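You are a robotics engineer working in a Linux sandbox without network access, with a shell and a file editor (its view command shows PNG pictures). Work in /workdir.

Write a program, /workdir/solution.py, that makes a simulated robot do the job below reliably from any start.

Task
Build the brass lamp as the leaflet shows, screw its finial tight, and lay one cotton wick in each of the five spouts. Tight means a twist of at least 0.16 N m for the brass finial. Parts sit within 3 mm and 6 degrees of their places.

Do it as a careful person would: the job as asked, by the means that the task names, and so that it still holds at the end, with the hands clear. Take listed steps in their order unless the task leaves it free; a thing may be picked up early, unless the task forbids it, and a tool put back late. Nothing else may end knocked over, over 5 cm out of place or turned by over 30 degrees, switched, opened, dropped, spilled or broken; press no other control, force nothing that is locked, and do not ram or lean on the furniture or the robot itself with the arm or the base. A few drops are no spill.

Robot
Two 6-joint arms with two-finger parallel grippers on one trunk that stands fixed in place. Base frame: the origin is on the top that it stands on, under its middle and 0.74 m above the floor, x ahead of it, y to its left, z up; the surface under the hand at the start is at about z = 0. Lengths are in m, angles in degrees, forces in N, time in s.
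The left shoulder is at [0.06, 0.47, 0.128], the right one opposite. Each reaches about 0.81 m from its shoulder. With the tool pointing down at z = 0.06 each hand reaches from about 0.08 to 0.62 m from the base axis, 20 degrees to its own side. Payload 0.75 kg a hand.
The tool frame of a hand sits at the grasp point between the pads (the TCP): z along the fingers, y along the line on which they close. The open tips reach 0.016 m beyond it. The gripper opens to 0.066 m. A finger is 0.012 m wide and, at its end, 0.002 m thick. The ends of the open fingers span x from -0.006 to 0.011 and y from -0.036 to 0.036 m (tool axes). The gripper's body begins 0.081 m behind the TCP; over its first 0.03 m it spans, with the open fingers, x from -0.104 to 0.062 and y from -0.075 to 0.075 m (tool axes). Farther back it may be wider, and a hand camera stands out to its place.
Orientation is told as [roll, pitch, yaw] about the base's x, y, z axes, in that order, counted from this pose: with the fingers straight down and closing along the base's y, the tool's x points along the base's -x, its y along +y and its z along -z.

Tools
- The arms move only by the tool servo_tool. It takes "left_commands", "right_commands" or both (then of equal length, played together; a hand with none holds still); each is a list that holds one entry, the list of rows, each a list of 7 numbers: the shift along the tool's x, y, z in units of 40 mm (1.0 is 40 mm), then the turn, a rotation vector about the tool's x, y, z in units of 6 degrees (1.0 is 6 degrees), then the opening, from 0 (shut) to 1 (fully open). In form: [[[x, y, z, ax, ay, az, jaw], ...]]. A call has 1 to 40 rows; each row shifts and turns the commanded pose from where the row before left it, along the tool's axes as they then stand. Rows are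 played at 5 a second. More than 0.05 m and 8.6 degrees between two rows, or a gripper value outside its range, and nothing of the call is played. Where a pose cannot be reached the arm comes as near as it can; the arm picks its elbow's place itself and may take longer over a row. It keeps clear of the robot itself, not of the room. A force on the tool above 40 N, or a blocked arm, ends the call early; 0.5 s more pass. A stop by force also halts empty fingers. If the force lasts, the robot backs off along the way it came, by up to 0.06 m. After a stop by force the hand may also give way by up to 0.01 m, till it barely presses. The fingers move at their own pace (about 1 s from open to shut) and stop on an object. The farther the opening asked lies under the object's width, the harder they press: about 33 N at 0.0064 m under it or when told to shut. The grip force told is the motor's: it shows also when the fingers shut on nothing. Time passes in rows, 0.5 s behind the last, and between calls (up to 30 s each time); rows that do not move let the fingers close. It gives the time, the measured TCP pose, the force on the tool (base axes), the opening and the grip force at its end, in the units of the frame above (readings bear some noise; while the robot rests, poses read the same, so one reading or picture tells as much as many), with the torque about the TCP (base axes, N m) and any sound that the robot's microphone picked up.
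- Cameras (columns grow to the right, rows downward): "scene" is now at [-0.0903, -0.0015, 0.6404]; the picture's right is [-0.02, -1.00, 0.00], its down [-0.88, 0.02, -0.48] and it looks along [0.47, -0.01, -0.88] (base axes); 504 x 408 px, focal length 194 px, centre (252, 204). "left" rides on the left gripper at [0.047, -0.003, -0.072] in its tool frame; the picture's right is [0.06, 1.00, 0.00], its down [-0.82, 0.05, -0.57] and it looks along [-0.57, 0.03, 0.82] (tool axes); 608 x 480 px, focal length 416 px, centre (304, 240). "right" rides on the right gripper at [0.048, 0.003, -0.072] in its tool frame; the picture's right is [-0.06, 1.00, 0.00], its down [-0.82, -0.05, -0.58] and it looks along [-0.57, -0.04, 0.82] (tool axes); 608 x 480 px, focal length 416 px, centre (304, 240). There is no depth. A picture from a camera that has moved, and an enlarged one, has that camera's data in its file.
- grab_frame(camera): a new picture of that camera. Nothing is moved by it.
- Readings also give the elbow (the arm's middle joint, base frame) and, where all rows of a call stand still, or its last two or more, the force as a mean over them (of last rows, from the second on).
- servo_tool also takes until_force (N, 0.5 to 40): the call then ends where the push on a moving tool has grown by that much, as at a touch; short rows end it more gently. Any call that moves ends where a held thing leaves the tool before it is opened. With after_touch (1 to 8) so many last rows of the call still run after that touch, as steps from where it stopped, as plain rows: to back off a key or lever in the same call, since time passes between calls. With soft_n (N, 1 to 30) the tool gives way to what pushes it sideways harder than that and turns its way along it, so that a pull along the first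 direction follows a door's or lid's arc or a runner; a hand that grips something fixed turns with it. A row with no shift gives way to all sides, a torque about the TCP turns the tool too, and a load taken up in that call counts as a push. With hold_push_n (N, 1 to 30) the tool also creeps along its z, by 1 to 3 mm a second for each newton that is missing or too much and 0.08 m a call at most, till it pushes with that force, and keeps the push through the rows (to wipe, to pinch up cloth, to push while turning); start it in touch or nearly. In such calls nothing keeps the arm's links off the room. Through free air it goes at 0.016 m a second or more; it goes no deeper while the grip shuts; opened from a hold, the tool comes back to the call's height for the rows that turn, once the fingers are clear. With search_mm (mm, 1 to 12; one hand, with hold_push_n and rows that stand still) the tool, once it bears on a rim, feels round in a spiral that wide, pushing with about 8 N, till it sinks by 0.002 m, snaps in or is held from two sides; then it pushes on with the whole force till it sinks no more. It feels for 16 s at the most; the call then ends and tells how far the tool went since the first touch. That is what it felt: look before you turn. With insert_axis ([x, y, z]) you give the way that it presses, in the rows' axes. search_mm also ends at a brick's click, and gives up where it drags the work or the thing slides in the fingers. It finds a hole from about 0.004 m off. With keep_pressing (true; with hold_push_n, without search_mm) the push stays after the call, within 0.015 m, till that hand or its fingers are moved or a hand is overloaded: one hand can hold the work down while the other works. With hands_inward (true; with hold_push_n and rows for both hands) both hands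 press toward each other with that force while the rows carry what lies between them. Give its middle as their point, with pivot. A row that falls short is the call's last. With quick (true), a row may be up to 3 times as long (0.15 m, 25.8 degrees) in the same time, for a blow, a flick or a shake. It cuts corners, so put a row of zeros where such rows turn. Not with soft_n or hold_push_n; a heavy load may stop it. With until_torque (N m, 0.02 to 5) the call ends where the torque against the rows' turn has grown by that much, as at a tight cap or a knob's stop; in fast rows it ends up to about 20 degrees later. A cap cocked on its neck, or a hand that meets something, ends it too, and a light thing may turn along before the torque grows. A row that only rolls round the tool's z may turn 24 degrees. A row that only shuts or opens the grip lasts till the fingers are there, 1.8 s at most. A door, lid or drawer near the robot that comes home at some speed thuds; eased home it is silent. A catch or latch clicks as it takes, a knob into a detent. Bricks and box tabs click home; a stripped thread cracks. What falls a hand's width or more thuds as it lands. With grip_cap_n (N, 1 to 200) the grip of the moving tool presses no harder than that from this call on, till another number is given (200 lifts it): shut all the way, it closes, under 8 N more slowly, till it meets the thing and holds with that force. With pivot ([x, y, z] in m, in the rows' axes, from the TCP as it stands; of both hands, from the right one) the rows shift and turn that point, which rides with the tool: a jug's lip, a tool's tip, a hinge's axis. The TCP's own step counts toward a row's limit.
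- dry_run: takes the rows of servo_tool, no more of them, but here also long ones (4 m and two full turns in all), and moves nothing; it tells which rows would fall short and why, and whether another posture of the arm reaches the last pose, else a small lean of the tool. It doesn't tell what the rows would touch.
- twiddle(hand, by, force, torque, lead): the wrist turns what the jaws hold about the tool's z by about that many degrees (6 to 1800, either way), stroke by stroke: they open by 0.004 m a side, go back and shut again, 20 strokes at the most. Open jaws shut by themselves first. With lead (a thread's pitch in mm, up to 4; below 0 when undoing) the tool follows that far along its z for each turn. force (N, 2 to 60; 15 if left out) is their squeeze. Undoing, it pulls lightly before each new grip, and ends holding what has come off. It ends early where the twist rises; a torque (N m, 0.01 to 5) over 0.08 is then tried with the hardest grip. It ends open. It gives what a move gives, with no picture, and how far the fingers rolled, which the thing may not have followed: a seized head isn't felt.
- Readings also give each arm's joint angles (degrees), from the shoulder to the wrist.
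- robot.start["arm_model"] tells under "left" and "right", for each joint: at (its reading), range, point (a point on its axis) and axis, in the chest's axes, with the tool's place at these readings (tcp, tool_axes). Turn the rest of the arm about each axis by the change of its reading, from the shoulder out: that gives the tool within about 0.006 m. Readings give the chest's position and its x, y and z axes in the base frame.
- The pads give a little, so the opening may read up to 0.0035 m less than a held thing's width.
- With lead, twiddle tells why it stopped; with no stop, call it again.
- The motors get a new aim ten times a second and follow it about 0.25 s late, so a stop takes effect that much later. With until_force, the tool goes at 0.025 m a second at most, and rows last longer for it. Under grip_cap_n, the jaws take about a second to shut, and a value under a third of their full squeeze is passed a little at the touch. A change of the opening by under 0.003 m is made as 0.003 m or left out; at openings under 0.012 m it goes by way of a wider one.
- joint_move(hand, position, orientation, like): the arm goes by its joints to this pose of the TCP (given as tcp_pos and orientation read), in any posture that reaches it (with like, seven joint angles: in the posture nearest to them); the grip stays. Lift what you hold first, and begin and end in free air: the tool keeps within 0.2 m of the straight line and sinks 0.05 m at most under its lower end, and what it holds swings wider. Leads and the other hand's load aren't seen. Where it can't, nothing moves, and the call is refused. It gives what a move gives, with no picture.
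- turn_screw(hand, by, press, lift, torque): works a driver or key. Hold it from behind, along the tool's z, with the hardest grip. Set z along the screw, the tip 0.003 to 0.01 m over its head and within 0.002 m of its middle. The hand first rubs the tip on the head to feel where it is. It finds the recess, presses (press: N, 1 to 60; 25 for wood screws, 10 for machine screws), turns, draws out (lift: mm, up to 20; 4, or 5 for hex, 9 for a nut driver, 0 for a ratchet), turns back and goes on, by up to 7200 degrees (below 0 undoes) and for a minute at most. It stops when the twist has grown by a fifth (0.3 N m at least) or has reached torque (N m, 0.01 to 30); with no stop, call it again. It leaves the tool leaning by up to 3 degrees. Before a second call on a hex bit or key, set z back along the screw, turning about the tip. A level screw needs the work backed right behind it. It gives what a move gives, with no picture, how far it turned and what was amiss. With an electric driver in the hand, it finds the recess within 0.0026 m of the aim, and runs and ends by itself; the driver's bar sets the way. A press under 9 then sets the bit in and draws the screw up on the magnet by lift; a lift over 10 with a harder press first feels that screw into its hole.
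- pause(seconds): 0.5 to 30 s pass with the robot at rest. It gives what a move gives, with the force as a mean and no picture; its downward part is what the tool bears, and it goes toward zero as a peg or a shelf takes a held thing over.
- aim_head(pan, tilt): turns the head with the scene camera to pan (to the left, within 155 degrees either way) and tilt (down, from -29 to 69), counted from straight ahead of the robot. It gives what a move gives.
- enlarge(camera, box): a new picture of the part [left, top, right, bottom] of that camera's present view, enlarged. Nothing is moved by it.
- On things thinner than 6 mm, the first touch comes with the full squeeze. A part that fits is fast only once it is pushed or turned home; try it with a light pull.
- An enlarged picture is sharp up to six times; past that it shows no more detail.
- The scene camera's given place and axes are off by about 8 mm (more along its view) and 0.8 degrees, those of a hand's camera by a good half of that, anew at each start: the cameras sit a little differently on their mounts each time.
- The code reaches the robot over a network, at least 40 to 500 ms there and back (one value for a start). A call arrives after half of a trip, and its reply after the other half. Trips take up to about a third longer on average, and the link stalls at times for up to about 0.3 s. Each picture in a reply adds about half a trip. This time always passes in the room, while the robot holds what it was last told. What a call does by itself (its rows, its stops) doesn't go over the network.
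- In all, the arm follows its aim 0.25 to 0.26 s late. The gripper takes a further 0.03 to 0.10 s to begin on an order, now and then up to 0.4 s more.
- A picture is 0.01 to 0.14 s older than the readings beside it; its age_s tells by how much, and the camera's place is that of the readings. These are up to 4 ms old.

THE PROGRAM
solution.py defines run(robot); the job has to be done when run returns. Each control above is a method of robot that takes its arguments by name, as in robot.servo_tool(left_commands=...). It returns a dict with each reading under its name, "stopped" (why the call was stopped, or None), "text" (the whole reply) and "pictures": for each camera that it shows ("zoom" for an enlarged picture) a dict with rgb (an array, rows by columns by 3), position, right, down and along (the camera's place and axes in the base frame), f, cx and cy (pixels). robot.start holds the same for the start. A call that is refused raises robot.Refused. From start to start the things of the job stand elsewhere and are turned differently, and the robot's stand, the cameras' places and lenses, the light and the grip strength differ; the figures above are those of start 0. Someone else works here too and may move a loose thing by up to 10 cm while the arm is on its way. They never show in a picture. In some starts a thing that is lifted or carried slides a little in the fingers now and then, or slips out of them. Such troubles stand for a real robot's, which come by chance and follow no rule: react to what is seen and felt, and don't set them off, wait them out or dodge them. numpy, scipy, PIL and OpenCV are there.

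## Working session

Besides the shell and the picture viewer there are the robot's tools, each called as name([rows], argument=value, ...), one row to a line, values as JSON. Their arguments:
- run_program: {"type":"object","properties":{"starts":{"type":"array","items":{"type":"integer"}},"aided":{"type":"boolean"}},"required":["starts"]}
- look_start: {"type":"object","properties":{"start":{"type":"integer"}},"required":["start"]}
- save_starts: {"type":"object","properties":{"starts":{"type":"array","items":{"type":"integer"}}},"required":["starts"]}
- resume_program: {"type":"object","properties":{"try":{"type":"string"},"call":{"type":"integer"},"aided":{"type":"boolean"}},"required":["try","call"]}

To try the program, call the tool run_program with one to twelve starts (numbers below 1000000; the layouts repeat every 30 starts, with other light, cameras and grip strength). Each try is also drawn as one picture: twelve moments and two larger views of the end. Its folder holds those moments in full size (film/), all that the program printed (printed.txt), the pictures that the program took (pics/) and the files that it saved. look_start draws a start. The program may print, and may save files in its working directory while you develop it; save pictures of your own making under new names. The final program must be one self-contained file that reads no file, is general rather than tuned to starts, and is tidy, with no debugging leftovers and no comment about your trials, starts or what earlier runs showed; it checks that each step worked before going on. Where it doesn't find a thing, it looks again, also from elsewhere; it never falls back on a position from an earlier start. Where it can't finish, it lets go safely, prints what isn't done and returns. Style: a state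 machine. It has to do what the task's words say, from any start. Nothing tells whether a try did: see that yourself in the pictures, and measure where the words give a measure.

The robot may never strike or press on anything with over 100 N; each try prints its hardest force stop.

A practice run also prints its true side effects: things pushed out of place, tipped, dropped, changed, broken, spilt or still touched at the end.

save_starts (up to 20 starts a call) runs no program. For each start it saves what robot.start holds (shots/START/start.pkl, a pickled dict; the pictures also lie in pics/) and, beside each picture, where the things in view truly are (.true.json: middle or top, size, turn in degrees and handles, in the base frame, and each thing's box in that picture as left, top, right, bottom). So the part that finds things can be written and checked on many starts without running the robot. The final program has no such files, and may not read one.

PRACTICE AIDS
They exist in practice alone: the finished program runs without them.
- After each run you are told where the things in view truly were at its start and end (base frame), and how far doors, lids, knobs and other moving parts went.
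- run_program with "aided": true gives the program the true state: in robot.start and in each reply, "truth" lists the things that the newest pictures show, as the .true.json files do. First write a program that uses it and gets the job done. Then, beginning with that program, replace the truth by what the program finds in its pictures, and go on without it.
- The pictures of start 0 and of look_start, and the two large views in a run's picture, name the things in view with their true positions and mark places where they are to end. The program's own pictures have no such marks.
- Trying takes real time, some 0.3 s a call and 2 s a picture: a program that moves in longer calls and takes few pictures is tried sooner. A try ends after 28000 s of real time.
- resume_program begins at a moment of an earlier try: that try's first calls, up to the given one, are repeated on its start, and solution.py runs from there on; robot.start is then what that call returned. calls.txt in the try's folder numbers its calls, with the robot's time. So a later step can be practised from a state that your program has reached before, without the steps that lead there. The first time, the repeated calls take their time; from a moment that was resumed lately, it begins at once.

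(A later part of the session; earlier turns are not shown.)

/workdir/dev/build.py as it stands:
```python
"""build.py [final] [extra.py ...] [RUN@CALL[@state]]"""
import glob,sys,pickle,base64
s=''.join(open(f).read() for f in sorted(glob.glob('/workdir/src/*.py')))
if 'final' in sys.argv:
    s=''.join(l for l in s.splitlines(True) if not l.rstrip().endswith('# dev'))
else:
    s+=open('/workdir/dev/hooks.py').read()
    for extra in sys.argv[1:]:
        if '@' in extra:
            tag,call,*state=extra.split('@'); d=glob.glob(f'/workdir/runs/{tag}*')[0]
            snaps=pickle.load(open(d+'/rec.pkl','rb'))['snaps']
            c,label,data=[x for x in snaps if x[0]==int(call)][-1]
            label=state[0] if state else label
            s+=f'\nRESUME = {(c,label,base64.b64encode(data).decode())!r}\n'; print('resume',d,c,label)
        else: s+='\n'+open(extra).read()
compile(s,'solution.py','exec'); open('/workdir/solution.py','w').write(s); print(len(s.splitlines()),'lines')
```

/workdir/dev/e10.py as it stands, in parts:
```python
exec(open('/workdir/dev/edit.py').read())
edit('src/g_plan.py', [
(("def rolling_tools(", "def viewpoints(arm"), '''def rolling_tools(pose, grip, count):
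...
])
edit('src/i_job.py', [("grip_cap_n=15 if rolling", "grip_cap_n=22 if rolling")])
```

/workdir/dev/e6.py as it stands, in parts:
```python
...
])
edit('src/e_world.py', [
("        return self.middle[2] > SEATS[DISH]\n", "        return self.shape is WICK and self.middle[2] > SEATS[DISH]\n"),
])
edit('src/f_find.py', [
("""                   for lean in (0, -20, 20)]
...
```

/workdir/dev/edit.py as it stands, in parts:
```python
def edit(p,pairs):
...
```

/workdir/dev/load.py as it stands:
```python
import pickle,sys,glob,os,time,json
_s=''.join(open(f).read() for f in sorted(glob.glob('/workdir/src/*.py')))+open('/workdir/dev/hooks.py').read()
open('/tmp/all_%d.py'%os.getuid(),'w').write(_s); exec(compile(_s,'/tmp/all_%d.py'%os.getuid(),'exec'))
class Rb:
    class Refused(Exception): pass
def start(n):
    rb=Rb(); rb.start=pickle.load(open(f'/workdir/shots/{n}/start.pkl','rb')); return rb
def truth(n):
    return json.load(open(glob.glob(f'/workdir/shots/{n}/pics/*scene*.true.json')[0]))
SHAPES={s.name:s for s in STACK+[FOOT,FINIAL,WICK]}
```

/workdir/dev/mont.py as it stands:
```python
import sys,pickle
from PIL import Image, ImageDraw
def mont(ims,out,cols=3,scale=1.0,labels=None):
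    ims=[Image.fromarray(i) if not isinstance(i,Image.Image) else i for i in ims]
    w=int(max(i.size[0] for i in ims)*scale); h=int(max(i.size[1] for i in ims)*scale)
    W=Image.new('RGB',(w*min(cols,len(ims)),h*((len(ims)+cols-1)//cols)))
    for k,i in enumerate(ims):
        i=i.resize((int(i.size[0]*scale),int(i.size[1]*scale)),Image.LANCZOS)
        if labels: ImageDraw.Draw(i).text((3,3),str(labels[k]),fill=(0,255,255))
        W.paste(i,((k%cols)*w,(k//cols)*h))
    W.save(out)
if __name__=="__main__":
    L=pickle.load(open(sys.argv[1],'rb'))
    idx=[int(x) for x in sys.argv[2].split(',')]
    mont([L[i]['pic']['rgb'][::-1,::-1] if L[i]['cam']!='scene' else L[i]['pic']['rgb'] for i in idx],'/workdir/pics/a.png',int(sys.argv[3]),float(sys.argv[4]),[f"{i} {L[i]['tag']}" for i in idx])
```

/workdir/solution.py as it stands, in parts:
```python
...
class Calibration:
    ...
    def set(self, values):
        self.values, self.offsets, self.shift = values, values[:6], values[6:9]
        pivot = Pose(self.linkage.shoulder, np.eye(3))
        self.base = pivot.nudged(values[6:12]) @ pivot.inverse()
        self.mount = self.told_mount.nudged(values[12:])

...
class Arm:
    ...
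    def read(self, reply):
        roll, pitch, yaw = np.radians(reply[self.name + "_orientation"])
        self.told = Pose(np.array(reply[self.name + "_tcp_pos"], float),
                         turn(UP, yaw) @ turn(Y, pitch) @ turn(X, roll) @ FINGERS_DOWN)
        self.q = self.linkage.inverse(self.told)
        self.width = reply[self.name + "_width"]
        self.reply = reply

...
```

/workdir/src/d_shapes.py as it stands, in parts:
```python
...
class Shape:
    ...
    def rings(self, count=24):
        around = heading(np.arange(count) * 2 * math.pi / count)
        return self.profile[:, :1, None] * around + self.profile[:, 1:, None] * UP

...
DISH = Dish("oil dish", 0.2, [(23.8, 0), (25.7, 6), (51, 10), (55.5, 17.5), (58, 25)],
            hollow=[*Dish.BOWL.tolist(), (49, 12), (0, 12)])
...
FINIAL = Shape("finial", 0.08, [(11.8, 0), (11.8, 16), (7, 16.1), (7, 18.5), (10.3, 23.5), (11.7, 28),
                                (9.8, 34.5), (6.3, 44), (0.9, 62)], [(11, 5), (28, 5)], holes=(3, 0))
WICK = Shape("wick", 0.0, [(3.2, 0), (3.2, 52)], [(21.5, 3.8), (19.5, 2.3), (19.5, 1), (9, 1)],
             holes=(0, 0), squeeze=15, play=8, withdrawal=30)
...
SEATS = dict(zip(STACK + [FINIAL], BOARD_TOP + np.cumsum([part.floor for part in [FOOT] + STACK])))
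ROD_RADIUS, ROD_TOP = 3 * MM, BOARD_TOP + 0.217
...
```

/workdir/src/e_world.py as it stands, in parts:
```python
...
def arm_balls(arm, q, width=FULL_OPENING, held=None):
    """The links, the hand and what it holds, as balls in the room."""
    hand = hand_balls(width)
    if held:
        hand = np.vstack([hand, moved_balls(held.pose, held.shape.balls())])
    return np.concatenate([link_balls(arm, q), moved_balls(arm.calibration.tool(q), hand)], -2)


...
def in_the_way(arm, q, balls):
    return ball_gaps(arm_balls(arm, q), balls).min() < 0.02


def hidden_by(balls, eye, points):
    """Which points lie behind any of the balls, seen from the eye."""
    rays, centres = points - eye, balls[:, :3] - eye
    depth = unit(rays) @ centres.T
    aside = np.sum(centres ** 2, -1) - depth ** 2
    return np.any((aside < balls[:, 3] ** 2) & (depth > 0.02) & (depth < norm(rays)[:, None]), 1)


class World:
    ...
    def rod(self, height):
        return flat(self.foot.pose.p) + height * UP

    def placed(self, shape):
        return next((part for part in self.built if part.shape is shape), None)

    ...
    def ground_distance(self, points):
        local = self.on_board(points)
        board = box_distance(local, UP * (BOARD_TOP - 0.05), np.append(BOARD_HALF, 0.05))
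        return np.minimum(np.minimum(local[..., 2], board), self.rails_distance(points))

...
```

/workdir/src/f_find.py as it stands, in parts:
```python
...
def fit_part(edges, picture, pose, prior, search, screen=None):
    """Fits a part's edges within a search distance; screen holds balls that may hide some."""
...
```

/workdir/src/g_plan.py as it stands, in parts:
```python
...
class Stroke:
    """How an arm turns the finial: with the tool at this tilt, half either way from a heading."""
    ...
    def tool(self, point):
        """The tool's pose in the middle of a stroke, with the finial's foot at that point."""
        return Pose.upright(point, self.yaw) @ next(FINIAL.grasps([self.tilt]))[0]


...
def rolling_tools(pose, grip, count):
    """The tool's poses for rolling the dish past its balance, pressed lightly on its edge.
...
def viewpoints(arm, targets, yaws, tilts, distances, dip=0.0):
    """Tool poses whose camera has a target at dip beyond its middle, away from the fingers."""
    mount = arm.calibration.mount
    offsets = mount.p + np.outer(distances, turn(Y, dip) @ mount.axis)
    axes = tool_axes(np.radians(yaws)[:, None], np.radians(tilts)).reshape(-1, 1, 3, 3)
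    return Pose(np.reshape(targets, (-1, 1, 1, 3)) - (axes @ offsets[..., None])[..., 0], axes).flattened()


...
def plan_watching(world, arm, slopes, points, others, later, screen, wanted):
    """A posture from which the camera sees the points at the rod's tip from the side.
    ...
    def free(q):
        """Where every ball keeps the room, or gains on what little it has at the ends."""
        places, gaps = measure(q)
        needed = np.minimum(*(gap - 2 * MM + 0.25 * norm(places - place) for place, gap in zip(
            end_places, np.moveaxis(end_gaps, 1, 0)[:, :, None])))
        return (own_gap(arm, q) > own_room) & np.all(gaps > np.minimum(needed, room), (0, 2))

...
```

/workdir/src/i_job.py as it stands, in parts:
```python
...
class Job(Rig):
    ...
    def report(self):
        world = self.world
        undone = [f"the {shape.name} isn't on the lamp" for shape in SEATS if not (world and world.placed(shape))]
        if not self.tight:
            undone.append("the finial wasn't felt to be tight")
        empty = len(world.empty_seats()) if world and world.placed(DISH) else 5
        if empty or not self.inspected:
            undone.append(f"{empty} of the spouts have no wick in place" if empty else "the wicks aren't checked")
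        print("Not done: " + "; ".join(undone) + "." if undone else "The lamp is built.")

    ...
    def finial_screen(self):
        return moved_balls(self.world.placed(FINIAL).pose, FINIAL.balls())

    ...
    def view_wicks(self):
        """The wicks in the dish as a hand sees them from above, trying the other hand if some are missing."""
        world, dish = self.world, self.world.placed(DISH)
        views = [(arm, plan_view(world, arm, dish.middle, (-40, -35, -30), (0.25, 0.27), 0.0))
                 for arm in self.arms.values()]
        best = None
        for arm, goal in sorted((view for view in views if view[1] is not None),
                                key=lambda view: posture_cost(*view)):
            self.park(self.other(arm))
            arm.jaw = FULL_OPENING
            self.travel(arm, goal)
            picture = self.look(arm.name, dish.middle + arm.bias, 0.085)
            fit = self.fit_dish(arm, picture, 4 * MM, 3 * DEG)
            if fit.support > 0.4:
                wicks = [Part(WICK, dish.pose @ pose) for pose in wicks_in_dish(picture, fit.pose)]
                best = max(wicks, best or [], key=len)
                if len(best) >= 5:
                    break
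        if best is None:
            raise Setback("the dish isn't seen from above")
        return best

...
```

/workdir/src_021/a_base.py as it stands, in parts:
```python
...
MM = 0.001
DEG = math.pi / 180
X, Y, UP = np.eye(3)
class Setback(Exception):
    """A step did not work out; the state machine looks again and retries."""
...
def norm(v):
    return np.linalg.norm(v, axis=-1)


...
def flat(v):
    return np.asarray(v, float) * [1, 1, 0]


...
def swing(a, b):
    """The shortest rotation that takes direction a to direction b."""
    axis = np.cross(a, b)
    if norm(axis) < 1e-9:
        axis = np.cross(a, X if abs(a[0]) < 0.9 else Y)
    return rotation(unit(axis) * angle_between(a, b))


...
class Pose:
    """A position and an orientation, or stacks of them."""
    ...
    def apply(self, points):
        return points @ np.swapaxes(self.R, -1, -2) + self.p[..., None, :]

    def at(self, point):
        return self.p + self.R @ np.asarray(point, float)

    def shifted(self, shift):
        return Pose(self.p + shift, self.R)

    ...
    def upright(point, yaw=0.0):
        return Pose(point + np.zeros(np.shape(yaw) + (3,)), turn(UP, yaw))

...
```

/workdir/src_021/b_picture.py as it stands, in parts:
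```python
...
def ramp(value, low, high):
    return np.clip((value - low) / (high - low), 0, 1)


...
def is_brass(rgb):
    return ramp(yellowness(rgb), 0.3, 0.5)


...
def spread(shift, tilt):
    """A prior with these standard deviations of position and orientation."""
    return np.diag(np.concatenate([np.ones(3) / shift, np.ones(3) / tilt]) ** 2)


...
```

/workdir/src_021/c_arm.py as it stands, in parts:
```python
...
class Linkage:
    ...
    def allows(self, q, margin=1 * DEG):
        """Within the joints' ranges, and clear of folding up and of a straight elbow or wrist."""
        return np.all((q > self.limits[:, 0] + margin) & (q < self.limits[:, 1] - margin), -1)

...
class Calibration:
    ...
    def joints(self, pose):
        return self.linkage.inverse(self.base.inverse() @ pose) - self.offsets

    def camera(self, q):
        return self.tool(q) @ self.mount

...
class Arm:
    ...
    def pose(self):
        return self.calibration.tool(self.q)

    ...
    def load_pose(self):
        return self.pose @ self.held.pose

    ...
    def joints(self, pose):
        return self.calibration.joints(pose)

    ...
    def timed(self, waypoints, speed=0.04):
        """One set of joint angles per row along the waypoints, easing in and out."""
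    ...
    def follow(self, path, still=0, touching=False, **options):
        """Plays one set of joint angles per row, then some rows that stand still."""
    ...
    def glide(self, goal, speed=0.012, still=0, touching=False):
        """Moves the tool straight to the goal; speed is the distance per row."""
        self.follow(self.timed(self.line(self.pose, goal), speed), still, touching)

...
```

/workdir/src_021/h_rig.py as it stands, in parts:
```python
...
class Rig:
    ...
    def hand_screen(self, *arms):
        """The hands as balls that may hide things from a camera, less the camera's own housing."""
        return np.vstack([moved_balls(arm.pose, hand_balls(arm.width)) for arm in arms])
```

resume_program(try="016_start7", call=231)

```text
start 7: the program ran to its end; ended at 509 s after 18 calls; force stops 0; side effects: none; picture: runs/027_start7/film.png
truly, at the start (base frame, m): brass lamp foot middle [0.377, 0.078, 0.12], turned 90.0 degrees; brass bell piece middle [0.411, 0.333, 0.028], turned -175.0 degrees; brass large collar middle [0.262, 0.218, 0.018], turned 90.0 degrees; brass vase piece middle [0.437, 0.25, 0.035], turned 69.0 degrees; brass small collar middle [0.301, 0.317, 0.018], turned 102.0 degrees; brass stem bead middle [0.352, 0.303, 0.022], turned 90.0 degrees; brass flared piece middle [0.368, 0.204, 0.025], turned -73.0 degrees; brass top sleeve middle [0.179, 0.192, 0.009], turned 99.0 degrees; brass oil dish middle [0.405, -0.106, 0.025], turned -80.0 degrees; cotton wick middle [0.267, -0.062, 0.023], turned 0.0 degrees; cotton wick middle [0.267, -0.097, 0.023], turned 0.0 degrees; cotton wick middle [0.267, -0.132, 0.023], turned 0.0 degrees; cotton wick middle [0.267, -0.167, 0.023], turned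 0.0 degrees; brass finial middle [0.252, 0.006, 0.024], turned 93.0 degrees; red work board middle [0.352, 0.078, 0.01], turned -90.0 degrees; brass lamp leaflet middle [0.62, 0.14, 0.133], turned -91.0 degrees
truly, at the end (base frame, m): brass lamp foot middle [0.376, 0.078, 0.12], turned 90.0 degrees; brass bell piece middle [0.377, 0.077, 0.06], turned 161.0 degrees; brass large collar middle [0.376, 0.078, 0.082], turned 66.0 degrees; brass vase piece middle [0.377, 0.078, 0.11], turned 25.0 degrees; brass small collar middle [0.377, 0.078, 0.138], turned 52.0 degrees; brass stem bead middle [0.377, 0.078, 0.153], turned 71.0 degrees; brass flared piece middle [0.376, 0.079, 0.176], turned -84.0 degrees; brass top sleeve middle [0.179, 0.192, 0.009], turned 99.0 degrees; brass oil dish middle [0.4, -0.129, 0.025], turned 88.0 degrees; cotton wick middle [0.267, -0.027, 0.023], turned 0.0 degrees; cotton wick middle [0.266, -0.069, 0.023], turned -1.0 degrees; cotton wick middle [0.267, -0.097, 0.023], turned -1.0 degrees; cotton wick middle [0.267, -0.132, 0.023], turned 0.0 degrees; cotton wick middle [0.267, -0.167, 0.023], turned 0.0 degrees; brass finial middle [0.252, 0.006, 0.024], turned 93.0 degrees; orange t-shirt middle [0.63, -0.351, 0.036], its own corners (two of the hem, then the upper outer ends) [[0.709, -0.346, 0.005], [0.637, -0.355, 0.005], [0.581, -0.253, 0.005], [0.685, -0.428, 0.005]], the middle of its top edge [0.546, -0.328, 0.009], 20% lying open
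[231     0] STATE survey
[236   476] foot again 0.69 62 [-0.84 -0.46 -0.09]
[236   476]    foot [384.01  56.78  28.  ] 0.00 0.00
[236   476]    oil dish [340.82 -70.14  31.04] 172.78 0.97
[236   476]    top sleeve [185.59 170.73   8.82] 0.06 1.00
[236   476]    finial [259.55 -15.02  23.8 ] 90.28 0.97
[236   476]    wick [275.48 -47.75  23.2 ] 90.00 0.00
[236   476]    wick [ 275.64 -118.38   23.2 ] 90.00 0.00
[236   476]    wick [274.26 -89.19  23.2 ] 90.00 0.00
[236   476]    wick [ 276.02 -153.69   23.2 ] 90.00 0.00
[236   476]    wick [ 276.08 -189.07   23.2 ] 90.00 0.00
[236   476] STATE calibrate_arms
[236   476] STATE choose
[236   476] plan oil dish roll_over right -0.47 tilt 165.00 goal [  28.87 -215.21 -202.32] [ 64.  45.  54.  -1.  90. -70.] [ 30.  98.  43. 171. 140. -96.]
[236   476] STATE pick
[238   486] close look 0.87 [-1.18 -2.07  0.4 ] [-0.06 -0.04  0.28]
[240   490]      settle [0.44 0.57 0.84]
[241   492] closed 14.60 15.00 20.70
[241   492] STATE roll_over
[245   502] STATE survey
[249   508] foot again 0.71 62 [ 0.02  0.06 -0.1 ]
[249   508]    foot [384.03  56.84  28.  ] 0.00 0.00
[249   508]    oil dish [ 410.41 -155.07   24.74] 0.27 0.96
[249   508]    top sleeve [185.57 170.74   8.83] 0.07 0.99
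[249   508]    finial [259.46 -14.84  23.61] 90.56 0.96
[249   508]    wick [275.01 -48.    23.2 ] 90.00 0.00
[249   508]    wick [274.4  -90.65  23.2 ] 90.00 0.00
[249   508]    wick [ 275.55 -118.44   23.2 ] 90.00 0.00
[249   508]    wick [ 276.06 -153.67   23.2 ] 90.00 0.00
[249   508]    wick [ 276.17 -189.05   23.2 ] 90.00 0.00
[249   508] STATE calibrate_arms
[249   508] STATE choose
Not done: the oil dish isn't on the lamp; the top sleeve isn't on the lamp; the finial isn't on the lamp; the finial wasn't felt to be tight; 5 of the spouts have no wick in place.
[249   508] STATE end
```

```bash
cd /workdir; python dev/rec.py 027_start7
```

```text
[234, 235, 236, 238, 243, 247, 248, 249]
```

```bash
cd /workdir && (OMP_NUM_THREADS=1 python dev/mock.py 16 > /tmp/m1 2>&1 &) ; python dev/build.py final; awk 'length>110{print FILENAME": "FNR": "length}' solution.py | wc -l; awk 'length>110{print FNR": "$0}' solution.py; python -m pyflakes solution.py 2>&1 | head; python - <<'EOF'
import re,ast
s=open('/workdir/solution.py').read()
t=ast.parse(s)
names=set()
for n in ast.walk(t):
    if isinstance(n,(ast.FunctionDef,ast.ClassDef)): names.add(n.name)
    if isinstance(n,ast.Name) and isinstance(n.ctx,ast.Store): names.add(n.id)
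    if isinstance(n,ast.Attribute) and isinstance(n.ctx,ast.Store): names.add(n.attr)
print([n for n in sorted(names) if len(re.findall(r'\b'+n+r'\b',s))<2])
for f in ast.walk(t):
    if isinstance(f,ast.FunctionDef):
        st={n.id for n in ast.walk(f) if isinstance(n,ast.Name) and isinstance(n.ctx,ast.Store)}|{a.arg for a in f.args.args}
        ld={n.id for n in ast.walk(f) if isinstance(n,ast.Name) and isinstance(n.ctx,ast.Load)}
        if st-ld-{'_','self'}: print(f.name,st-ld-{'_','self'})
glob={n.name for n in t.body if isinstance(n,(ast.FunctionDef,ast.ClassDef))}
import builtins
allst={n.id for n in ast.walk(t) if isinstance(n,ast.Name) and isinstance(n.ctx,ast.Store)}|{a.arg for a in ast.walk(t) if isinstance(a,ast.arg)}|{n.name for n in ast.walk(t) if isinstance(n,(ast.FunctionDef,ast.ClassDef,ast.ExceptHandler))}
print({n.id for n in ast.walk(t) if isinstance(n,ast.Name)}-allst-set(dir(builtins)))
EOF
```

```text
2786 lines
18
204:     return (0.1 + 0.9 * np.maximum(is_brass(inner), ramp(inner[..., 1], 195, 220))) * (1 - 0.6 * is_brass(outer))
1102:         return [seats[k] for k in range(5) if all(norm(seats[k].at(WICK.middle) - wick) > 0.02 for wick in wicks)]
1201:         fit = fit_part(shape.outline, picture, pose.shifted(rise * UP), spread(2.5 * MM, 4 * DEG), 5 * MM, screen)
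1638:             stages = [Stroke(arm, tilt, yaws, 0).tool(world.rod(z)) for z in (ROD_TOP + 5 * MM, SEATS[FINIAL])]
1740:     poses = viewpoints(arm, world.board.apply(spots), range(0, 360, 20), (-10, 10, 30, 45), (0.2, 0.3), 8 * DEG)
1782:         cost[index] += 5 * hidden_by(screen, cameras.p[index], points).mean() + 5 * in_the_way(arm, q[index], later)
1794:     between += random.random((count, 1)) * (np.radians([0, -25, 100, 0, 85, 0]) - between) * [0, 1, 1, 1, 1, 0]
2055:         undone = [f"the {shape.name} isn't on the lamp" for shape in SEATS if not (world and world.placed(shape))]
2060:             undone.append(f"{empty} of the spouts have no wick in place" if empty else "the wicks aren't checked")
2272:                     return Pose(wick.middle - axis * WICK.height / 2, swing(part.pose.axis, axis) @ part.pose.R)
2295:         fits = [fit_part(shape.outline, picture, pose, spread(search * MM, 2 * search * DEG), 1.5 * search * MM,
2343:         arm.follow(arm.timed(arm.joints(rolling_tools(plan.part.pose, plan.grip, 20)[1:]), 0.012), touching=True)
2369:         goal = plan_watching(self.world, watcher, slopes, arm.load_pose.apply(held.shape.rings(12).reshape(-1, 3)),
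2405:         """Holds the part just over the rod, lined up from two sides, with the way to these tool poses free."""
2410:         if arm.held.shape is not DISH and norm(flat(arm.calibration.camera(arm.q).p - arm.load_pose.p)) > 0.022:
2487:         fit = fit_part(part.shape.stacked_outline, picture, pose, spread(np.array([1.5, 1.5, 3]) * MM, 1 * DEG),
2634:         fits = [fit_part(DISH.outline, picture, dish.pose @ Pose.upright(np.zeros(3), yaw * DEG), prior, 4 * MM,
2765:         sunk = -world.ground_distance((tool @ arm.held.pose).apply(arm.held.shape.rings().reshape(-1, 3))).min()
python3.13: No module named pyflakes
['ORIGIN', '__getitem__', '__matmul__']
{'math', 'dijkstra', 'least_squares', 'itertools', 'dataclass', 'ndimage', 'cv2', 'np'}
```

```bash
cd /workdir && grep -n "ORIGIN" src/*.py dev/mock.py dev/hooks.py; cat > dev/e11.py <<'EOF'
exec(open('/workdir/dev/edit.py').read())
edit('src/b_picture.py', [
("    return (0.1 + 0.9 * np.maximum(is_brass(inner), ramp(inner[..., 1], 195, 220))) * (1 - 0.6 * is_brass(outer))",
 "    shining = np.maximum(is_brass(inner), ramp(inner[..., 1], 195, 220))\n    return (0.1 + 0.9 * shining) * (1 - 0.6 * is_brass(outer))")])
edit('src/e_world.py', [
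("""        return [seats[k] for k in range(5) if all(norm(seats[k].at(WICK.middle) - wick) > 0.02 for wick in wicks)]""",
"""        return [seats[k] for k in range(5)
                if all(norm(seats[k].at(WICK.middle) - wick) > 0.02 for wick in wicks)]""")])
edit('src/f_find.py', [
("""    best = None
    for rise in rises:
        fit = fit_part(shape.outline, picture, pose.shifted(rise * UP), spread(2.5 * MM, 4 * DEG), 5 * MM, screen)""",
"""    best, prior = None, spread(2.5 * MM, 4 * DEG)
    for rise in rises:
        fit = fit_part(shape.outline, picture, pose.shifted(rise * UP), prior, 5 * MM, screen)""")])
edit('src/g_plan.py', [
("""            stages = [Stroke(arm, tilt, yaws, 0).tool(world.rod(z)) for z in (ROD_TOP + 5 * MM, SEATS[FINIAL])]""",
"""            stages = [Stroke(arm, tilt, yaws, 0).tool(world.rod(height))
                      for height in (ROD_TOP + 5 * MM, SEATS[FINIAL])]"""),
("""    poses = viewpoints(arm, world.board.apply(spots), range(0, 360, 20), (-10, 10, 30, 45), (0.2, 0.3), 8 * DEG)""",
"""    poses = viewpoints(arm, world.board.apply(spots), range(0, 360, 20), (-10, 10, 30, 45), (0.2, 0.3),
                       8 * DEG)"""),
("""        cost[index] += 5 * hidden_by(screen, cameras.p[index], points).mean() + 5 * in_the_way(arm, q[index], later)""",
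"""        cost[index] += 5 * hidden_by(screen, cameras.p[index], points).mean()
        cost[index] += 5 * in_the_way(arm, q[index], later)"""),
("""    between += random.random((count, 1)) * (np.radians([0, -25, 100, 0, 85, 0]) - between) * [0, 1, 1, 1, 1, 0]""",
"""    raised = np.radians([0, -25, 100, 0, 85, 0])
    between += random.random((count, 1)) * (raised - between) * [0, 1, 1, 1, 1, 0]"""),
])
edit('src/i_job.py', [
("""        undone = [f"the {shape.name} isn't on the lamp" for shape in SEATS if not (world and world.placed(shape))]""",
"""        undone = [f"the {shape.name} isn't on the lamp" for shape in SEATS
                  if not (world and world.placed(shape))]"""),
("""        if empty or not self.inspected:
            undone.append(f"{empty} of the spouts have no wick in place" if empty else "the wicks aren't checked")""",
"""        if empty:
            undone.append(f"{empty} of the spouts have no wick in place")
        elif not self.inspected:
            undone.append("the wicks aren't checked")"""),
("""                    return Pose(wick.middle - axis * WICK.height / 2, swing(part.pose.axis, axis) @ part.pose.R)""",
"""                    axes = swing(part.pose.axis, axis) @ part.pose.R
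                    return Pose(wick.middle - axes @ WICK.middle, axes)"""),
("""        fits = [fit_part(shape.outline, picture, pose, spread(search * MM, 2 * search * DEG), 1.5 * search * MM,
                         self.hand_screen(arm)) for search in (2, 6)]""",
"""        fits = [fit_part(shape.outline, picture, pose, spread(search * MM, 2 * search * DEG),
                         1.5 * search * MM, self.hand_screen(arm)) for search in (2, 6)]"""),
("""        arm.follow(arm.timed(arm.joints(rolling_tools(plan.part.pose, plan.grip, 20)[1:]), 0.012), touching=True)""",
"""        path = arm.joints(rolling_tools(plan.part.pose, plan.grip, 20)[1:])
        if not arm.linkage.allows(path).all():
            raise Setback(f"the {arm.name} arm can't follow the dish over")
        arm.follow(arm.timed(path, 0.012), touching=True)"""),
("""        goal = plan_watching(self.world, watcher, slopes, arm.load_pose.apply(held.shape.rings(12).reshape(-1, 3)),
                             arm_balls(arm, arm.q, arm.width, held), later, self.hand_screen(arm), wanted)""",
"""        points = arm.load_pose.apply(held.shape.rings(12).reshape(-1, 3))
        goal = plan_watching(self.world, watcher, slopes, points, arm_balls(arm, arm.q, arm.width, held),
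                             later, self.hand_screen(arm), wanted)"""),
("Holds the part just over the rod, lined up from two sides, with the way to these tool poses free.", "Holds the part just over the rod, lined up from two sides, with room for these tool poses."),
("""        if arm.held.shape is not DISH and norm(flat(arm.calibration.camera(arm.q).p - arm.load_pose.p)) > 0.022:""",
"""        eye = arm.calibration.camera(arm.q).p
        if arm.held.shape is not DISH and norm(flat(eye - arm.load_pose.p)) > 0.022:"""),
("""        fit = fit_part(part.shape.stacked_outline, picture, pose, spread(np.array([1.5, 1.5, 3]) * MM, 1 * DEG),
                       4 * MM, self.hand_screen(arm))""",
"""        prior = spread(np.array([1.5, 1.5, 3]) * MM, 1 * DEG)
        fit = fit_part(part.shape.stacked_outline, picture, pose, prior, 4 * MM, self.hand_screen(arm))"""),
("""        fits = [fit_part(DISH.outline, picture, dish.pose @ Pose.upright(np.zeros(3), yaw * DEG), prior, 4 * MM,
                         self.finial_screen()) for yaw in range(-36, 36, 6)]""",
"""        fits = [fit_part(DISH.outline, picture, dish.pose @ Pose.upright(np.zeros(3), yaw * DEG), prior,
                         4 * MM, self.finial_screen()) for yaw in range(-36, 36, 6)]"""),
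("""        sunk = -world.ground_distance((tool @ arm.held.pose).apply(arm.held.shape.rings().reshape(-1, 3))).min()
        arm.glide(tool.shifted(max(sunk, 0) * UP), 0.005, touching=True)""",
"""        surface = (tool @ arm.held.pose).apply(arm.held.shape.rings().reshape(-1, 3))
        arm.glide(tool.shifted(max(-world.ground_distance(surface).min(), 0) * UP), 0.005, touching=True)"""),
])
EOF
python dev/e11.py; sed -n 46,140p src/a_base.py; sleep 100; tail -5 /tmp/m1
```

```text
src/a_base.py:140:ORIGIN = Pose(np.zeros(3), np.eye(3))
dev/mock.py:13:                spots,_=free_spots(s.W,Part(sh,ORIGIN),None); s.W.loose.append(Part(sh,Pose.upright(spots[-1]))); print('  (mock put',sh.name,')')
def heading(angle):
    return np.stack([np.cos(angle), np.sin(angle), np.zeros_like(angle, float)], -1)


def angle_between(a, b):
    return np.arccos(np.clip(np.sum(unit(a) * unit(b), -1), -1, 1))


def rotation(vector):
    """Rotation matrices for rotation vectors."""
    vector = np.asarray(vector, float)
    angle = norm(vector)[..., None, None]
    k = np.cross(np.eye(3), unit(vector)[..., None, :])
    return np.eye(3) + np.sin(angle) * k + (1 - np.cos(angle)) * k @ k


def turn(axis, angle):
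    return rotation(np.multiply.outer(angle, axis))


def rotation_vector(R):
    """Inverse of rotation(), for angles short of a half turn."""
    skew = np.stack([R[..., 2, 1] - R[..., 1, 2], R[..., 0, 2] - R[..., 2, 0],
                     R[..., 1, 0] - R[..., 0, 1]], -1) / 2
    cosine = (np.trace(R, axis1=-2, axis2=-1) - 1) / 2
    return unit(skew) * np.arctan2(norm(skew), cosine)[..., None]


def swing(a, b):
    """The shortest rotation that takes direction a to direction b."""
    axis = np.cross(a, b)
    if norm(axis) < 1e-9:
        axis = np.cross(a, X if abs(a[0]) < 0.9 else Y)
    return rotation(unit(axis) * angle_between(a, b))


@dataclass
class Pose:
    """A position and an orientation, or stacks of them."""
    p: np.ndarray
    R: np.ndarray

    def __matmul__(self, other):
        return Pose(self.p + (self.R @ other.p[..., None])[..., 0], self.R @ other.R)

    def __getitem__(self, index):
        return Pose(self.p[index], self.R[index])

    @property
    def axis(self):
        return self.R[..., 2]

    def inverse(self):
        back = np.swapaxes(self.R, -1, -2)
        return Pose(-(back @ self.p[..., None])[..., 0], back)

    def apply(self, points):
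        return points @ np.swapaxes(self.R, -1, -2) + self.p[..., None, :]

    def at(self, point):
        return self.p + self.R @ np.asarray(point, float)

    def shifted(self, shift):
        return Pose(self.p + shift, self.R)

    def nudged(self, twist):
        """Shifted by twist[:3] and turned about its own origin by twist[3:]."""
        return Pose(self.p + twist[..., :3], rotation(twist[..., 3:]) @ self.R)

    def minus(self, other):
        """The twist that nudges other onto this pose."""
        spin = rotation_vector(self.R @ np.swapaxes(other.R, -1, -2))
        return np.concatenate([self.p - other.p, spin], -1)

    def flattened(self):
        """As a plain list of poses, whatever the shape of the stack."""
        shape = np.broadcast_shapes(self.p.shape[:-1], self.R.shape[:-2])
        return Pose(np.broadcast_to(self.p, shape + (3,)).reshape(-1, 3),
                    np.broadcast_to(self.R, shape + (3, 3)).reshape(-1, 3, 3))

    @staticmethod
    def stack(poses):
        return Pose(np.array([pose.p for pose in poses]), np.array([pose.R for pose in poses]))

    @staticmethod
    def upright(point, yaw=0.0):
        return Pose(point + np.zeros(np.shape(yaw) + (3,)), turn(UP, yaw))

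    @staticmethod
    def along(point, axis):
        return Pose(np.asarray(point, float),
                    turn(UP, math.atan2(axis[1], axis[0])) @ turn(Y, angle_between(axis, UP)))


ORIGIN = Pose(np.zeros(3), np.eye(3))
[509   862]   wick off [-0.08  0.67  0.5 ] 0.20
[509   862] STATE finish
The lamp is built.
[510   869] STATE end
RESULT 16 built 14 tight True loose [] time 869 cpu 99 calls 510
```

```bash
cd /workdir; ls; ls runs | tail -8; grep -n "ORIGIN" -r src dev/*.py | head; wc -l src/*.py; cat dev/build.py; cat dev/hooks.py
```

```text
dev
lay.py
lay.txt
pics
runs
shots
solution.py
src
src_018
src_021
start0
021_start74
021_start75
022_start71
023_start71
024_start7
025_start7
026_start7
027_start7
src/a_base.py:140:ORIGIN = Pose(np.zeros(3), np.eye(3))
dev/mock.py:13:                spots,_=free_spots(s.W,Part(sh,ORIGIN),None); s.W.loose.append(Part(sh,Pose.upright(spots[-1]))); print('  (mock put',sh.name,')')
   148 src/a_base.py
   248 src/b_picture.py
   321 src/c_arm.py
   258 src/d_shapes.py
   210 src/e_world.py
   290 src/f_find.py
   386 src/g_plan.py
   135 src/h_rig.py
   851 src/i_job.py
  2847 total
"""build.py [final] [extra.py ...] [RUN@CALL[@state]]"""
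import glob,sys,pickle,base64
s=''.join(open(f).read() for f in sorted(glob.glob('/workdir/src/*.py')))
if 'final' in sys.argv:
    s=''.join(l for l in s.splitlines(True) if not l.rstrip().endswith('# dev'))
else:
    s+=open('/workdir/dev/hooks.py').read()
    for extra in sys.argv[1:]:
        if '@' in extra:
            tag,call,*state=extra.split('@'); d=glob.glob(f'/workdir/runs/{tag}*')[0]
            snaps=pickle.load(open(d+'/rec.pkl','rb'))['snaps']
            c,label,data=[x for x in snaps if x[0]==int(call)][-1]
            label=state[0] if state else label
            s+=f'\nRESUME = {(c,label,base64.b64encode(data).decode())!r}\n'; print('resume',d,c,label)
        else: s+='\n'+open(extra).read()
compile(s,'solution.py','exec'); open('/workdir/solution.py','w').write(s); print(len(s.splitlines()),'lines')


import pickle, time, traceback, types, zlib, base64
KEPT, CLOCK, SNAPS = [], [None], []
np.set_printoptions(precision=2, suppress=True, linewidth=220)
def log(*args):
    print("[%3d %5.0f]" % (CLOCK[0].calls, CLOCK[0].time) if CLOCK[0] else "", *[("%.2f" % a if isinstance(a, (float, np.floating)) else a) for a in args])
def _plain(v):
    if isinstance(v, Pose): return ("Pose", v.p, v.R)
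    if isinstance(v, Picture): return ("Picture", v.call, v.pose.p, v.pose.R)
    return v
def keep(**entry):
    KEPT.append({k: _plain(v) for k, v in entry.items()} | {"call": CLOCK[0].calls if CLOCK[0] else 0})
def freeze(v, memo):
    if isinstance(v, Shape): return ("@shape", v.name)
    if isinstance(v, types.MethodType): return ("@method", v.__name__)
    if type(v).__name__ in ("Recorder", "Rb"): return ("@robot",)
    if globals().get(type(v).__name__) is type(v) and hasattr(v, "__dict__"):
        if id(v) in memo: return ("@ref", id(v))
        memo[id(v)] = v
        return ("@obj", id(v), type(v).__name__, {k: freeze(x, memo) for k, x in v.__dict__.items() if k != "rgb"})
    if isinstance(v, dict): return ("@dict", [(freeze(k, memo), freeze(x, memo)) for k, x in v.items() if not (isinstance(k, str) and k in ("pictures", "truth"))])
    if isinstance(v, (list, tuple, set)): return ("@" + type(v).__name__, [freeze(x, memo) for x in v])
    return v
def thaw(v, robot, memo):
    if not isinstance(v, tuple): return v
    if v[0] == "@shape": return next(s for s in [FOOT, WICK, *SEATS] if s.name == v[1])
    if v[0] == "@method": return getattr(next(iter(memo.values())), v[1], None)
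    if v[0] == "@robot": return robot
    if v[0] == "@ref": return memo[v[1]]
    if v[0] == "@obj":
        memo[v[1]] = o = object.__new__(globals()[v[2]])
        for k, x in v[3].items(): o.__dict__[k] = thaw(x, robot, memo)
        if v[2] == "World": o.__dict__.setdefault("stand", np.zeros(3))
        if v[2] == "Calibration": o.set(o.values)
        return o
    if v[0] == "@dict": return {thaw(k, robot, memo): thaw(x, robot, memo) for k, x in v[1]}
    return dict(list=list, tuple=tuple, set=set)[v[0][1:]](thaw(x, robot, memo) for x in v[1])
def snap(job, label):
    log("STATE", label)
    if CLOCK[0]: SNAPS.append((CLOCK[0].calls, label, zlib.compress(pickle.dumps(freeze(job, {})))))
_init = Picture.__init__
def _picture(self, data):
    _init(self, data); self.call = CLOCK[0].calls if CLOCK[0] else 0
Picture.__init__ = _picture
def true_of(reply, name):
    return [(t["centre"], t["yaw"], t["tilt"], t["foot_top_z"][1]) for t in reply.get("truth") or [] if name in t["name"]]
RESUME = None
class Recorder:
    def __init__(self, robot):
        self.robot, self.start, self.Refused, self.calls, self.time, self.record = robot, robot.start, robot.Refused, 0, 0, []
        if RESUME: self.calls = RESUME[0]; self.record = [("replayed", {}, "replayed")] * RESUME[0]
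    def __getattr__(self, name):
        def call(**args):
            self.calls += 1
            try: reply = getattr(self.robot, name)(**args)
            except self.Refused as e:
                self.record.append((name, args, "refused: " + str(e))); raise
            self.time = reply.get("time", self.time)
            slim = dict(reply); slim["pictures"] = {c: {k: v for k, v in p.items() if k != "rgb"} for c, p in reply.get("pictures", {}).items()}
            self.record.append((name, args, slim))
            if "heard" in reply.get("text", "") or reply.get("stopped"): log("   TEXT", name, [l for l in reply["text"].split("\n") if "heard" in l or "stopped" in l])
            return reply
        return call
def run(robot):
    CLOCK[0] = rec = Recorder(robot)
    try:
        JOB[0] = thaw(pickle.loads(zlib.decompress(base64.b64decode(RESUME[2]))), rec, {}) if RESUME else Job(rec)
        main(JOB[0])
    except Exception:
        print(traceback.format_exc())
    finally:
        snap(JOB[0], "end")
        pickle.dump(dict(start=None if RESUME else robot.start, record=rec.record, kept=KEPT, snaps=SNAPS), open("rec.pkl", "wb"))
JOB = [None]
Job.TIME_LIMIT = 1600
def main(job):
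    job.run(getattr(job, RESUME[1])) if RESUME else job.run(job.orient)
```

```bash
cd /workdir; sed -n 132,148p src/a_base.py; sed -n 1,20p dev/mock.py; grep -n "# dev" src/*.py | head -60
```

```text
        return Pose(point + np.zeros(np.shape(yaw) + (3,)), turn(UP, yaw))

    @staticmethod
    def along(point, axis):
        return Pose(np.asarray(point, float),
                    turn(UP, math.atan2(axis[1], axis[0])) @ turn(Y, angle_between(axis, UP)))


ORIGIN = Pose(np.zeros(3), np.eye(3))
FINGERS_DOWN = np.diag([-1.0, 1.0, -1.0])


def tool_axes(yaw, tilt=0.0):
    """Fingers down, then swung by tilt to point toward the heading yaw."""
    return turn(UP, yaw) @ turn(Y, -np.asarray(tilt)) @ FINGERS_DOWN


"""Offline stand-in for the robot: exact kinematics, crude pictures, simple gripping. mock.py [fault=..] N ..."""
exec(open('/workdir/dev/t14.py').read().split("if __name__")[0])
BOX=lambda lo,hi: np.array([[x,y,z] for x in(lo[0],hi[0]) for y in(lo[1],hi[1]) for z in(lo[2],hi[2])])
class Mock:
    class Refused(Exception): pass
    def __init__(s,n,faults=()):
        s.start=start(n).start; s.W=true_world(n); s.time=0; s.faults=faults; s.rng=np.random.default_rng(n); s.tight=False
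        s.arms={h:Arm(s,h) for h in('left','right')}; s.lens={c:Picture(d) for c,d in s.start['pictures'].items()}
        for a in s.arms.values(): a.cmd=a.linkage.forward(a.command); a.w=0.066; a.part=None; a.rel=None
        s.depth=None; s.picks=0; s.moment=0; s.sounds=[]
        for sh in SEATS:
            if not any(p.shape is sh for p in s.W.loose):
                spots,_=free_spots(s.W,Part(sh,ORIGIN),None); s.W.loose.append(Part(sh,Pose.upright(spots[-1]))); print('  (mock put',sh.name,')')
    def parts(s): return s.W.loose+s.W.built+[a.part for a in s.arms.values() if a.part]
    def reply(s,stopped=None):
        r=dict(stopped=stopped,text='',time=s.time,pictures={})
        for h,a in s.arms.items():
            T=a.linkage.forward(a.q); R=T.R@FINGERS_DOWN
            r[h+'_tcp_pos']=T.p.round(4).tolist(); r[h+'_orientation']=np.degrees([math.atan2(R[2,1],R[2,2]),-math.asin(R[2,0]),math.atan2(R[1,0],R[0,0])]).round(1).tolist()
            r[h+'_width']=a.w; r[h+'_grip_force']=25. if a.part else 0.; r[h+'_contact_force']=[0,0,0]; r[h+'_moment']=[0,0,s.moment if a.part else 0]
src/c_arm.py:289:        keep(kind="move", arm=self.name, before=before, path=path, q=self.q, command=self.command, held=self.held and self.held.shape.name, still=still, learning=not touching, force=self.reply[self.name + "_contact_force"])  # dev
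src/c_arm.py:312:            log("     settle", miss / MM)  # dev
src/f_find.py:263:        log("  wick score", scores[place])  # dev
src/h_rig.py:83:                log("board", board.p, fit.support)  # dev
src/h_rig.py:105:                log("calibration view skipped", setback)  # dev
src/h_rig.py:118:            log("cal", len(views), fit.support, np.degrees(calibration.offsets))  # dev
src/h_rig.py:124:        log("calibrated", arm.name, misfits, np.degrees(calibration.offsets), calibration.values[6:9] / MM, np.degrees(calibration.values[9:12]), calibration.values[12:15] / MM)  # dev
src/i_job.py:42:            snap(self, state.__name__)  # dev
src/i_job.py:47:                if isinstance(setback, ValueError): print(traceback.format_exc())  # dev
src/i_job.py:112:        for part in [world.foot] + world.loose:  # dev
src/i_job.py:113:            log("  ", part.shape.name, part.middle / MM, angle_between(part.pose.axis, UP) / DEG, part.score)  # dev
src/i_job.py:123:            log("foot again", fit.support, fit.count, (fit.pose.p - world.foot.pose.p) / MM)  # dev
src/i_job.py:196:                log("plan", shape.name, self.placing.__name__, self.plan.arm.name, self.plan.cost, "tilt", angle_between(self.plan.grip.axis, -UP) / DEG, "goal", (self.plan.goal.p - world.rod(SEATS.get(shape, 0))) / MM, np.degrees(self.plan.arm.joints(self.plan.start @ self.plan.grip)).round(), np.degrees(self.plan.arm.joints(self.plan.goal @ self.plan.grip)).round())  # dev
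src/i_job.py:266:            log("touched down", self.tip_gap(arm) / MM)  # dev
src/i_job.py:269:        log("closed", arm.width / MM, plan.width / MM, arm.reply[arm.name + "_grip_force"])  # dev
src/i_job.py:298:                log("close look", (wick.middle - part.middle) / MM, angle_between(wick.pose.axis, part.pose.axis) / DEG)  # dev
src/i_job.py:305:            log("close look", seen.score, seen.pose.minus(part.pose)[:3] / MM, seen.pose.minus(part.pose)[3:] / DEG)  # dev
src/i_job.py:330:        twist = fit.pose.minus(pose)  # dev
src/i_job.py:331:        log("in hand", "%.2f %.2f" % (fits[0].support, fits[1].support), fit.count, twist[:3] @ arm.pose.R / MM, twist[3:] @ arm.pose.R / DEG, arm.width / MM)  # dev
src/i_job.py:332:        keep(picture=picture, shape=shape.name, pose=arm.load_pose, fit=fit.pose, screen=self.hand_screen(arm), kind="load")  # dev
src/i_job.py:381:        self.look(arm.name)  # dev
src/i_job.py:428:        log("  sight", watcher.name, "sup %.2f n %d" % (fit.support, fit.count), "rod %.2f %.3f" % (offset / MM, strength), "miss %.2f (model %.2f) lean %.1f (%.1f)" % (miss / MM, (pose.p - world.rod(0) - arm.bias) @ aside / MM, fit.pose.axis @ aside / DEG, pose.axis @ aside / DEG), "dz %.1f" % ((fit.pose.p[2] - arm.load_height) / MM), aside[:2])  # dev
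src/i_job.py:429:        keep(picture=picture, shape=shape.name, pose=pose, fit=fit.pose, rod=rod, screen=screen, kind="sight")  # dev
src/i_job.py:462:        log("aligned", arm.bias / MM, self.offset.worst(), "lean", arm.load_pose.axis[:2] / DEG)  # dev
src/i_job.py:473:        log("  wiggled", (arm.load_pose.p - self.world.rod(ROD_TOP) - arm.bias) / MM, "from %.1f" % ((caught - ROD_TOP) / MM))  # dev
src/i_job.py:492:            log("  down to %.1f" % ((height - ROD_TOP) / MM), (arm.load_pose.p - self.world.rod(height) - arm.bias) / MM, arm.reply[arm.name + "_contact_force"])  # dev
src/i_job.py:534:        log("seated", fit.support, fit.count, (fit.pose.p - pose.p) / MM)  # dev
src/i_job.py:535:        keep(picture=picture, shape=part.shape.name, pose=part.pose, fit=fit.pose, screen=self.hand_screen(arm), kind="seated")  # dev
src/i_job.py:574:    def tell(self, arm, text):  # dev
src/i_job.py:575:        log("  ", text, ((arm.load_pose.p if arm.held else arm.pose.at(FINGERTIP)) - self.world.rod(ROD_TOP) - arm.bias) / MM, arm.reply[arm.name + "_contact_force"], arm.reply[arm.name + "_moment"], "w %.1f" % (arm.width / MM), true_of(arm.reply, "finial"), true_of(arm.reply, "foot"))  # dev
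src/i_job.py:576:  # dev
src/i_job.py:580:        self.tell(arm, "pressed")  # dev
src/i_job.py:586:        self.tell(arm, "turned on")  # dev
src/i_job.py:589:        self.tell(arm, "pulled")  # dev
src/i_job.py:637:        log("  finial seen", fit.support, fit.count, (fit.pose.p - pose.p) / MM, "z %.1f" % (finial.pose.p[2] / MM), world.rod(0) / MM)  # dev
src/i_job.py:638:        keep(picture=picture, shape=FINIAL.name, pose=pose, fit=fit.pose, screen=self.hand_screen(arm), kind="finial")  # dev
src/i_job.py:660:        self.tell(arm, "closed")  # dev
src/i_job.py:667:        self.tell(arm, "turned %.0f" % (self.turned / DEG))  # dev
src/i_job.py:677:        log("twists", self.twists, self.tight)  # dev
src/i_job.py:695:        log("dish from the head", np.array([f.support for f in fits]), fit.pose.minus(dish.pose)[:3] / MM, fit.pose.minus(dish.pose)[3:] / DEG)  # dev
src/i_job.py:696:        keep(picture=picture, shape=DISH.name, pose=dish.pose, fit=fit.pose, kind="headdish")  # dev
src/i_job.py:712:        log("dish", fit.support, fit.count, fit.pose.minus(pose)[:3] / MM, fit.pose.minus(pose)[3:] / DEG, arm.bias / MM)  # dev
src/i_job.py:713:        keep(picture=picture, shape=DISH.name, pose=pose, fit=fit.pose, screen=screen, kind="dish", wick=arm.held and arm.load_pose)  # dev
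src/i_job.py:730:        log("held wick", fit.support, fit.count, (fit.pose.p - arm.load_pose.p) @ fit.pose.R / MM)  # dev
src/i_job.py:738:        self.look(arm.name)  # dev
src/i_job.py:776:            log("  wick off", (wick.middle - seat.at(WICK.middle)) @ seat.R / MM, angle_between(wick.pose.axis, seat.axis) / DEG)  # dev
```

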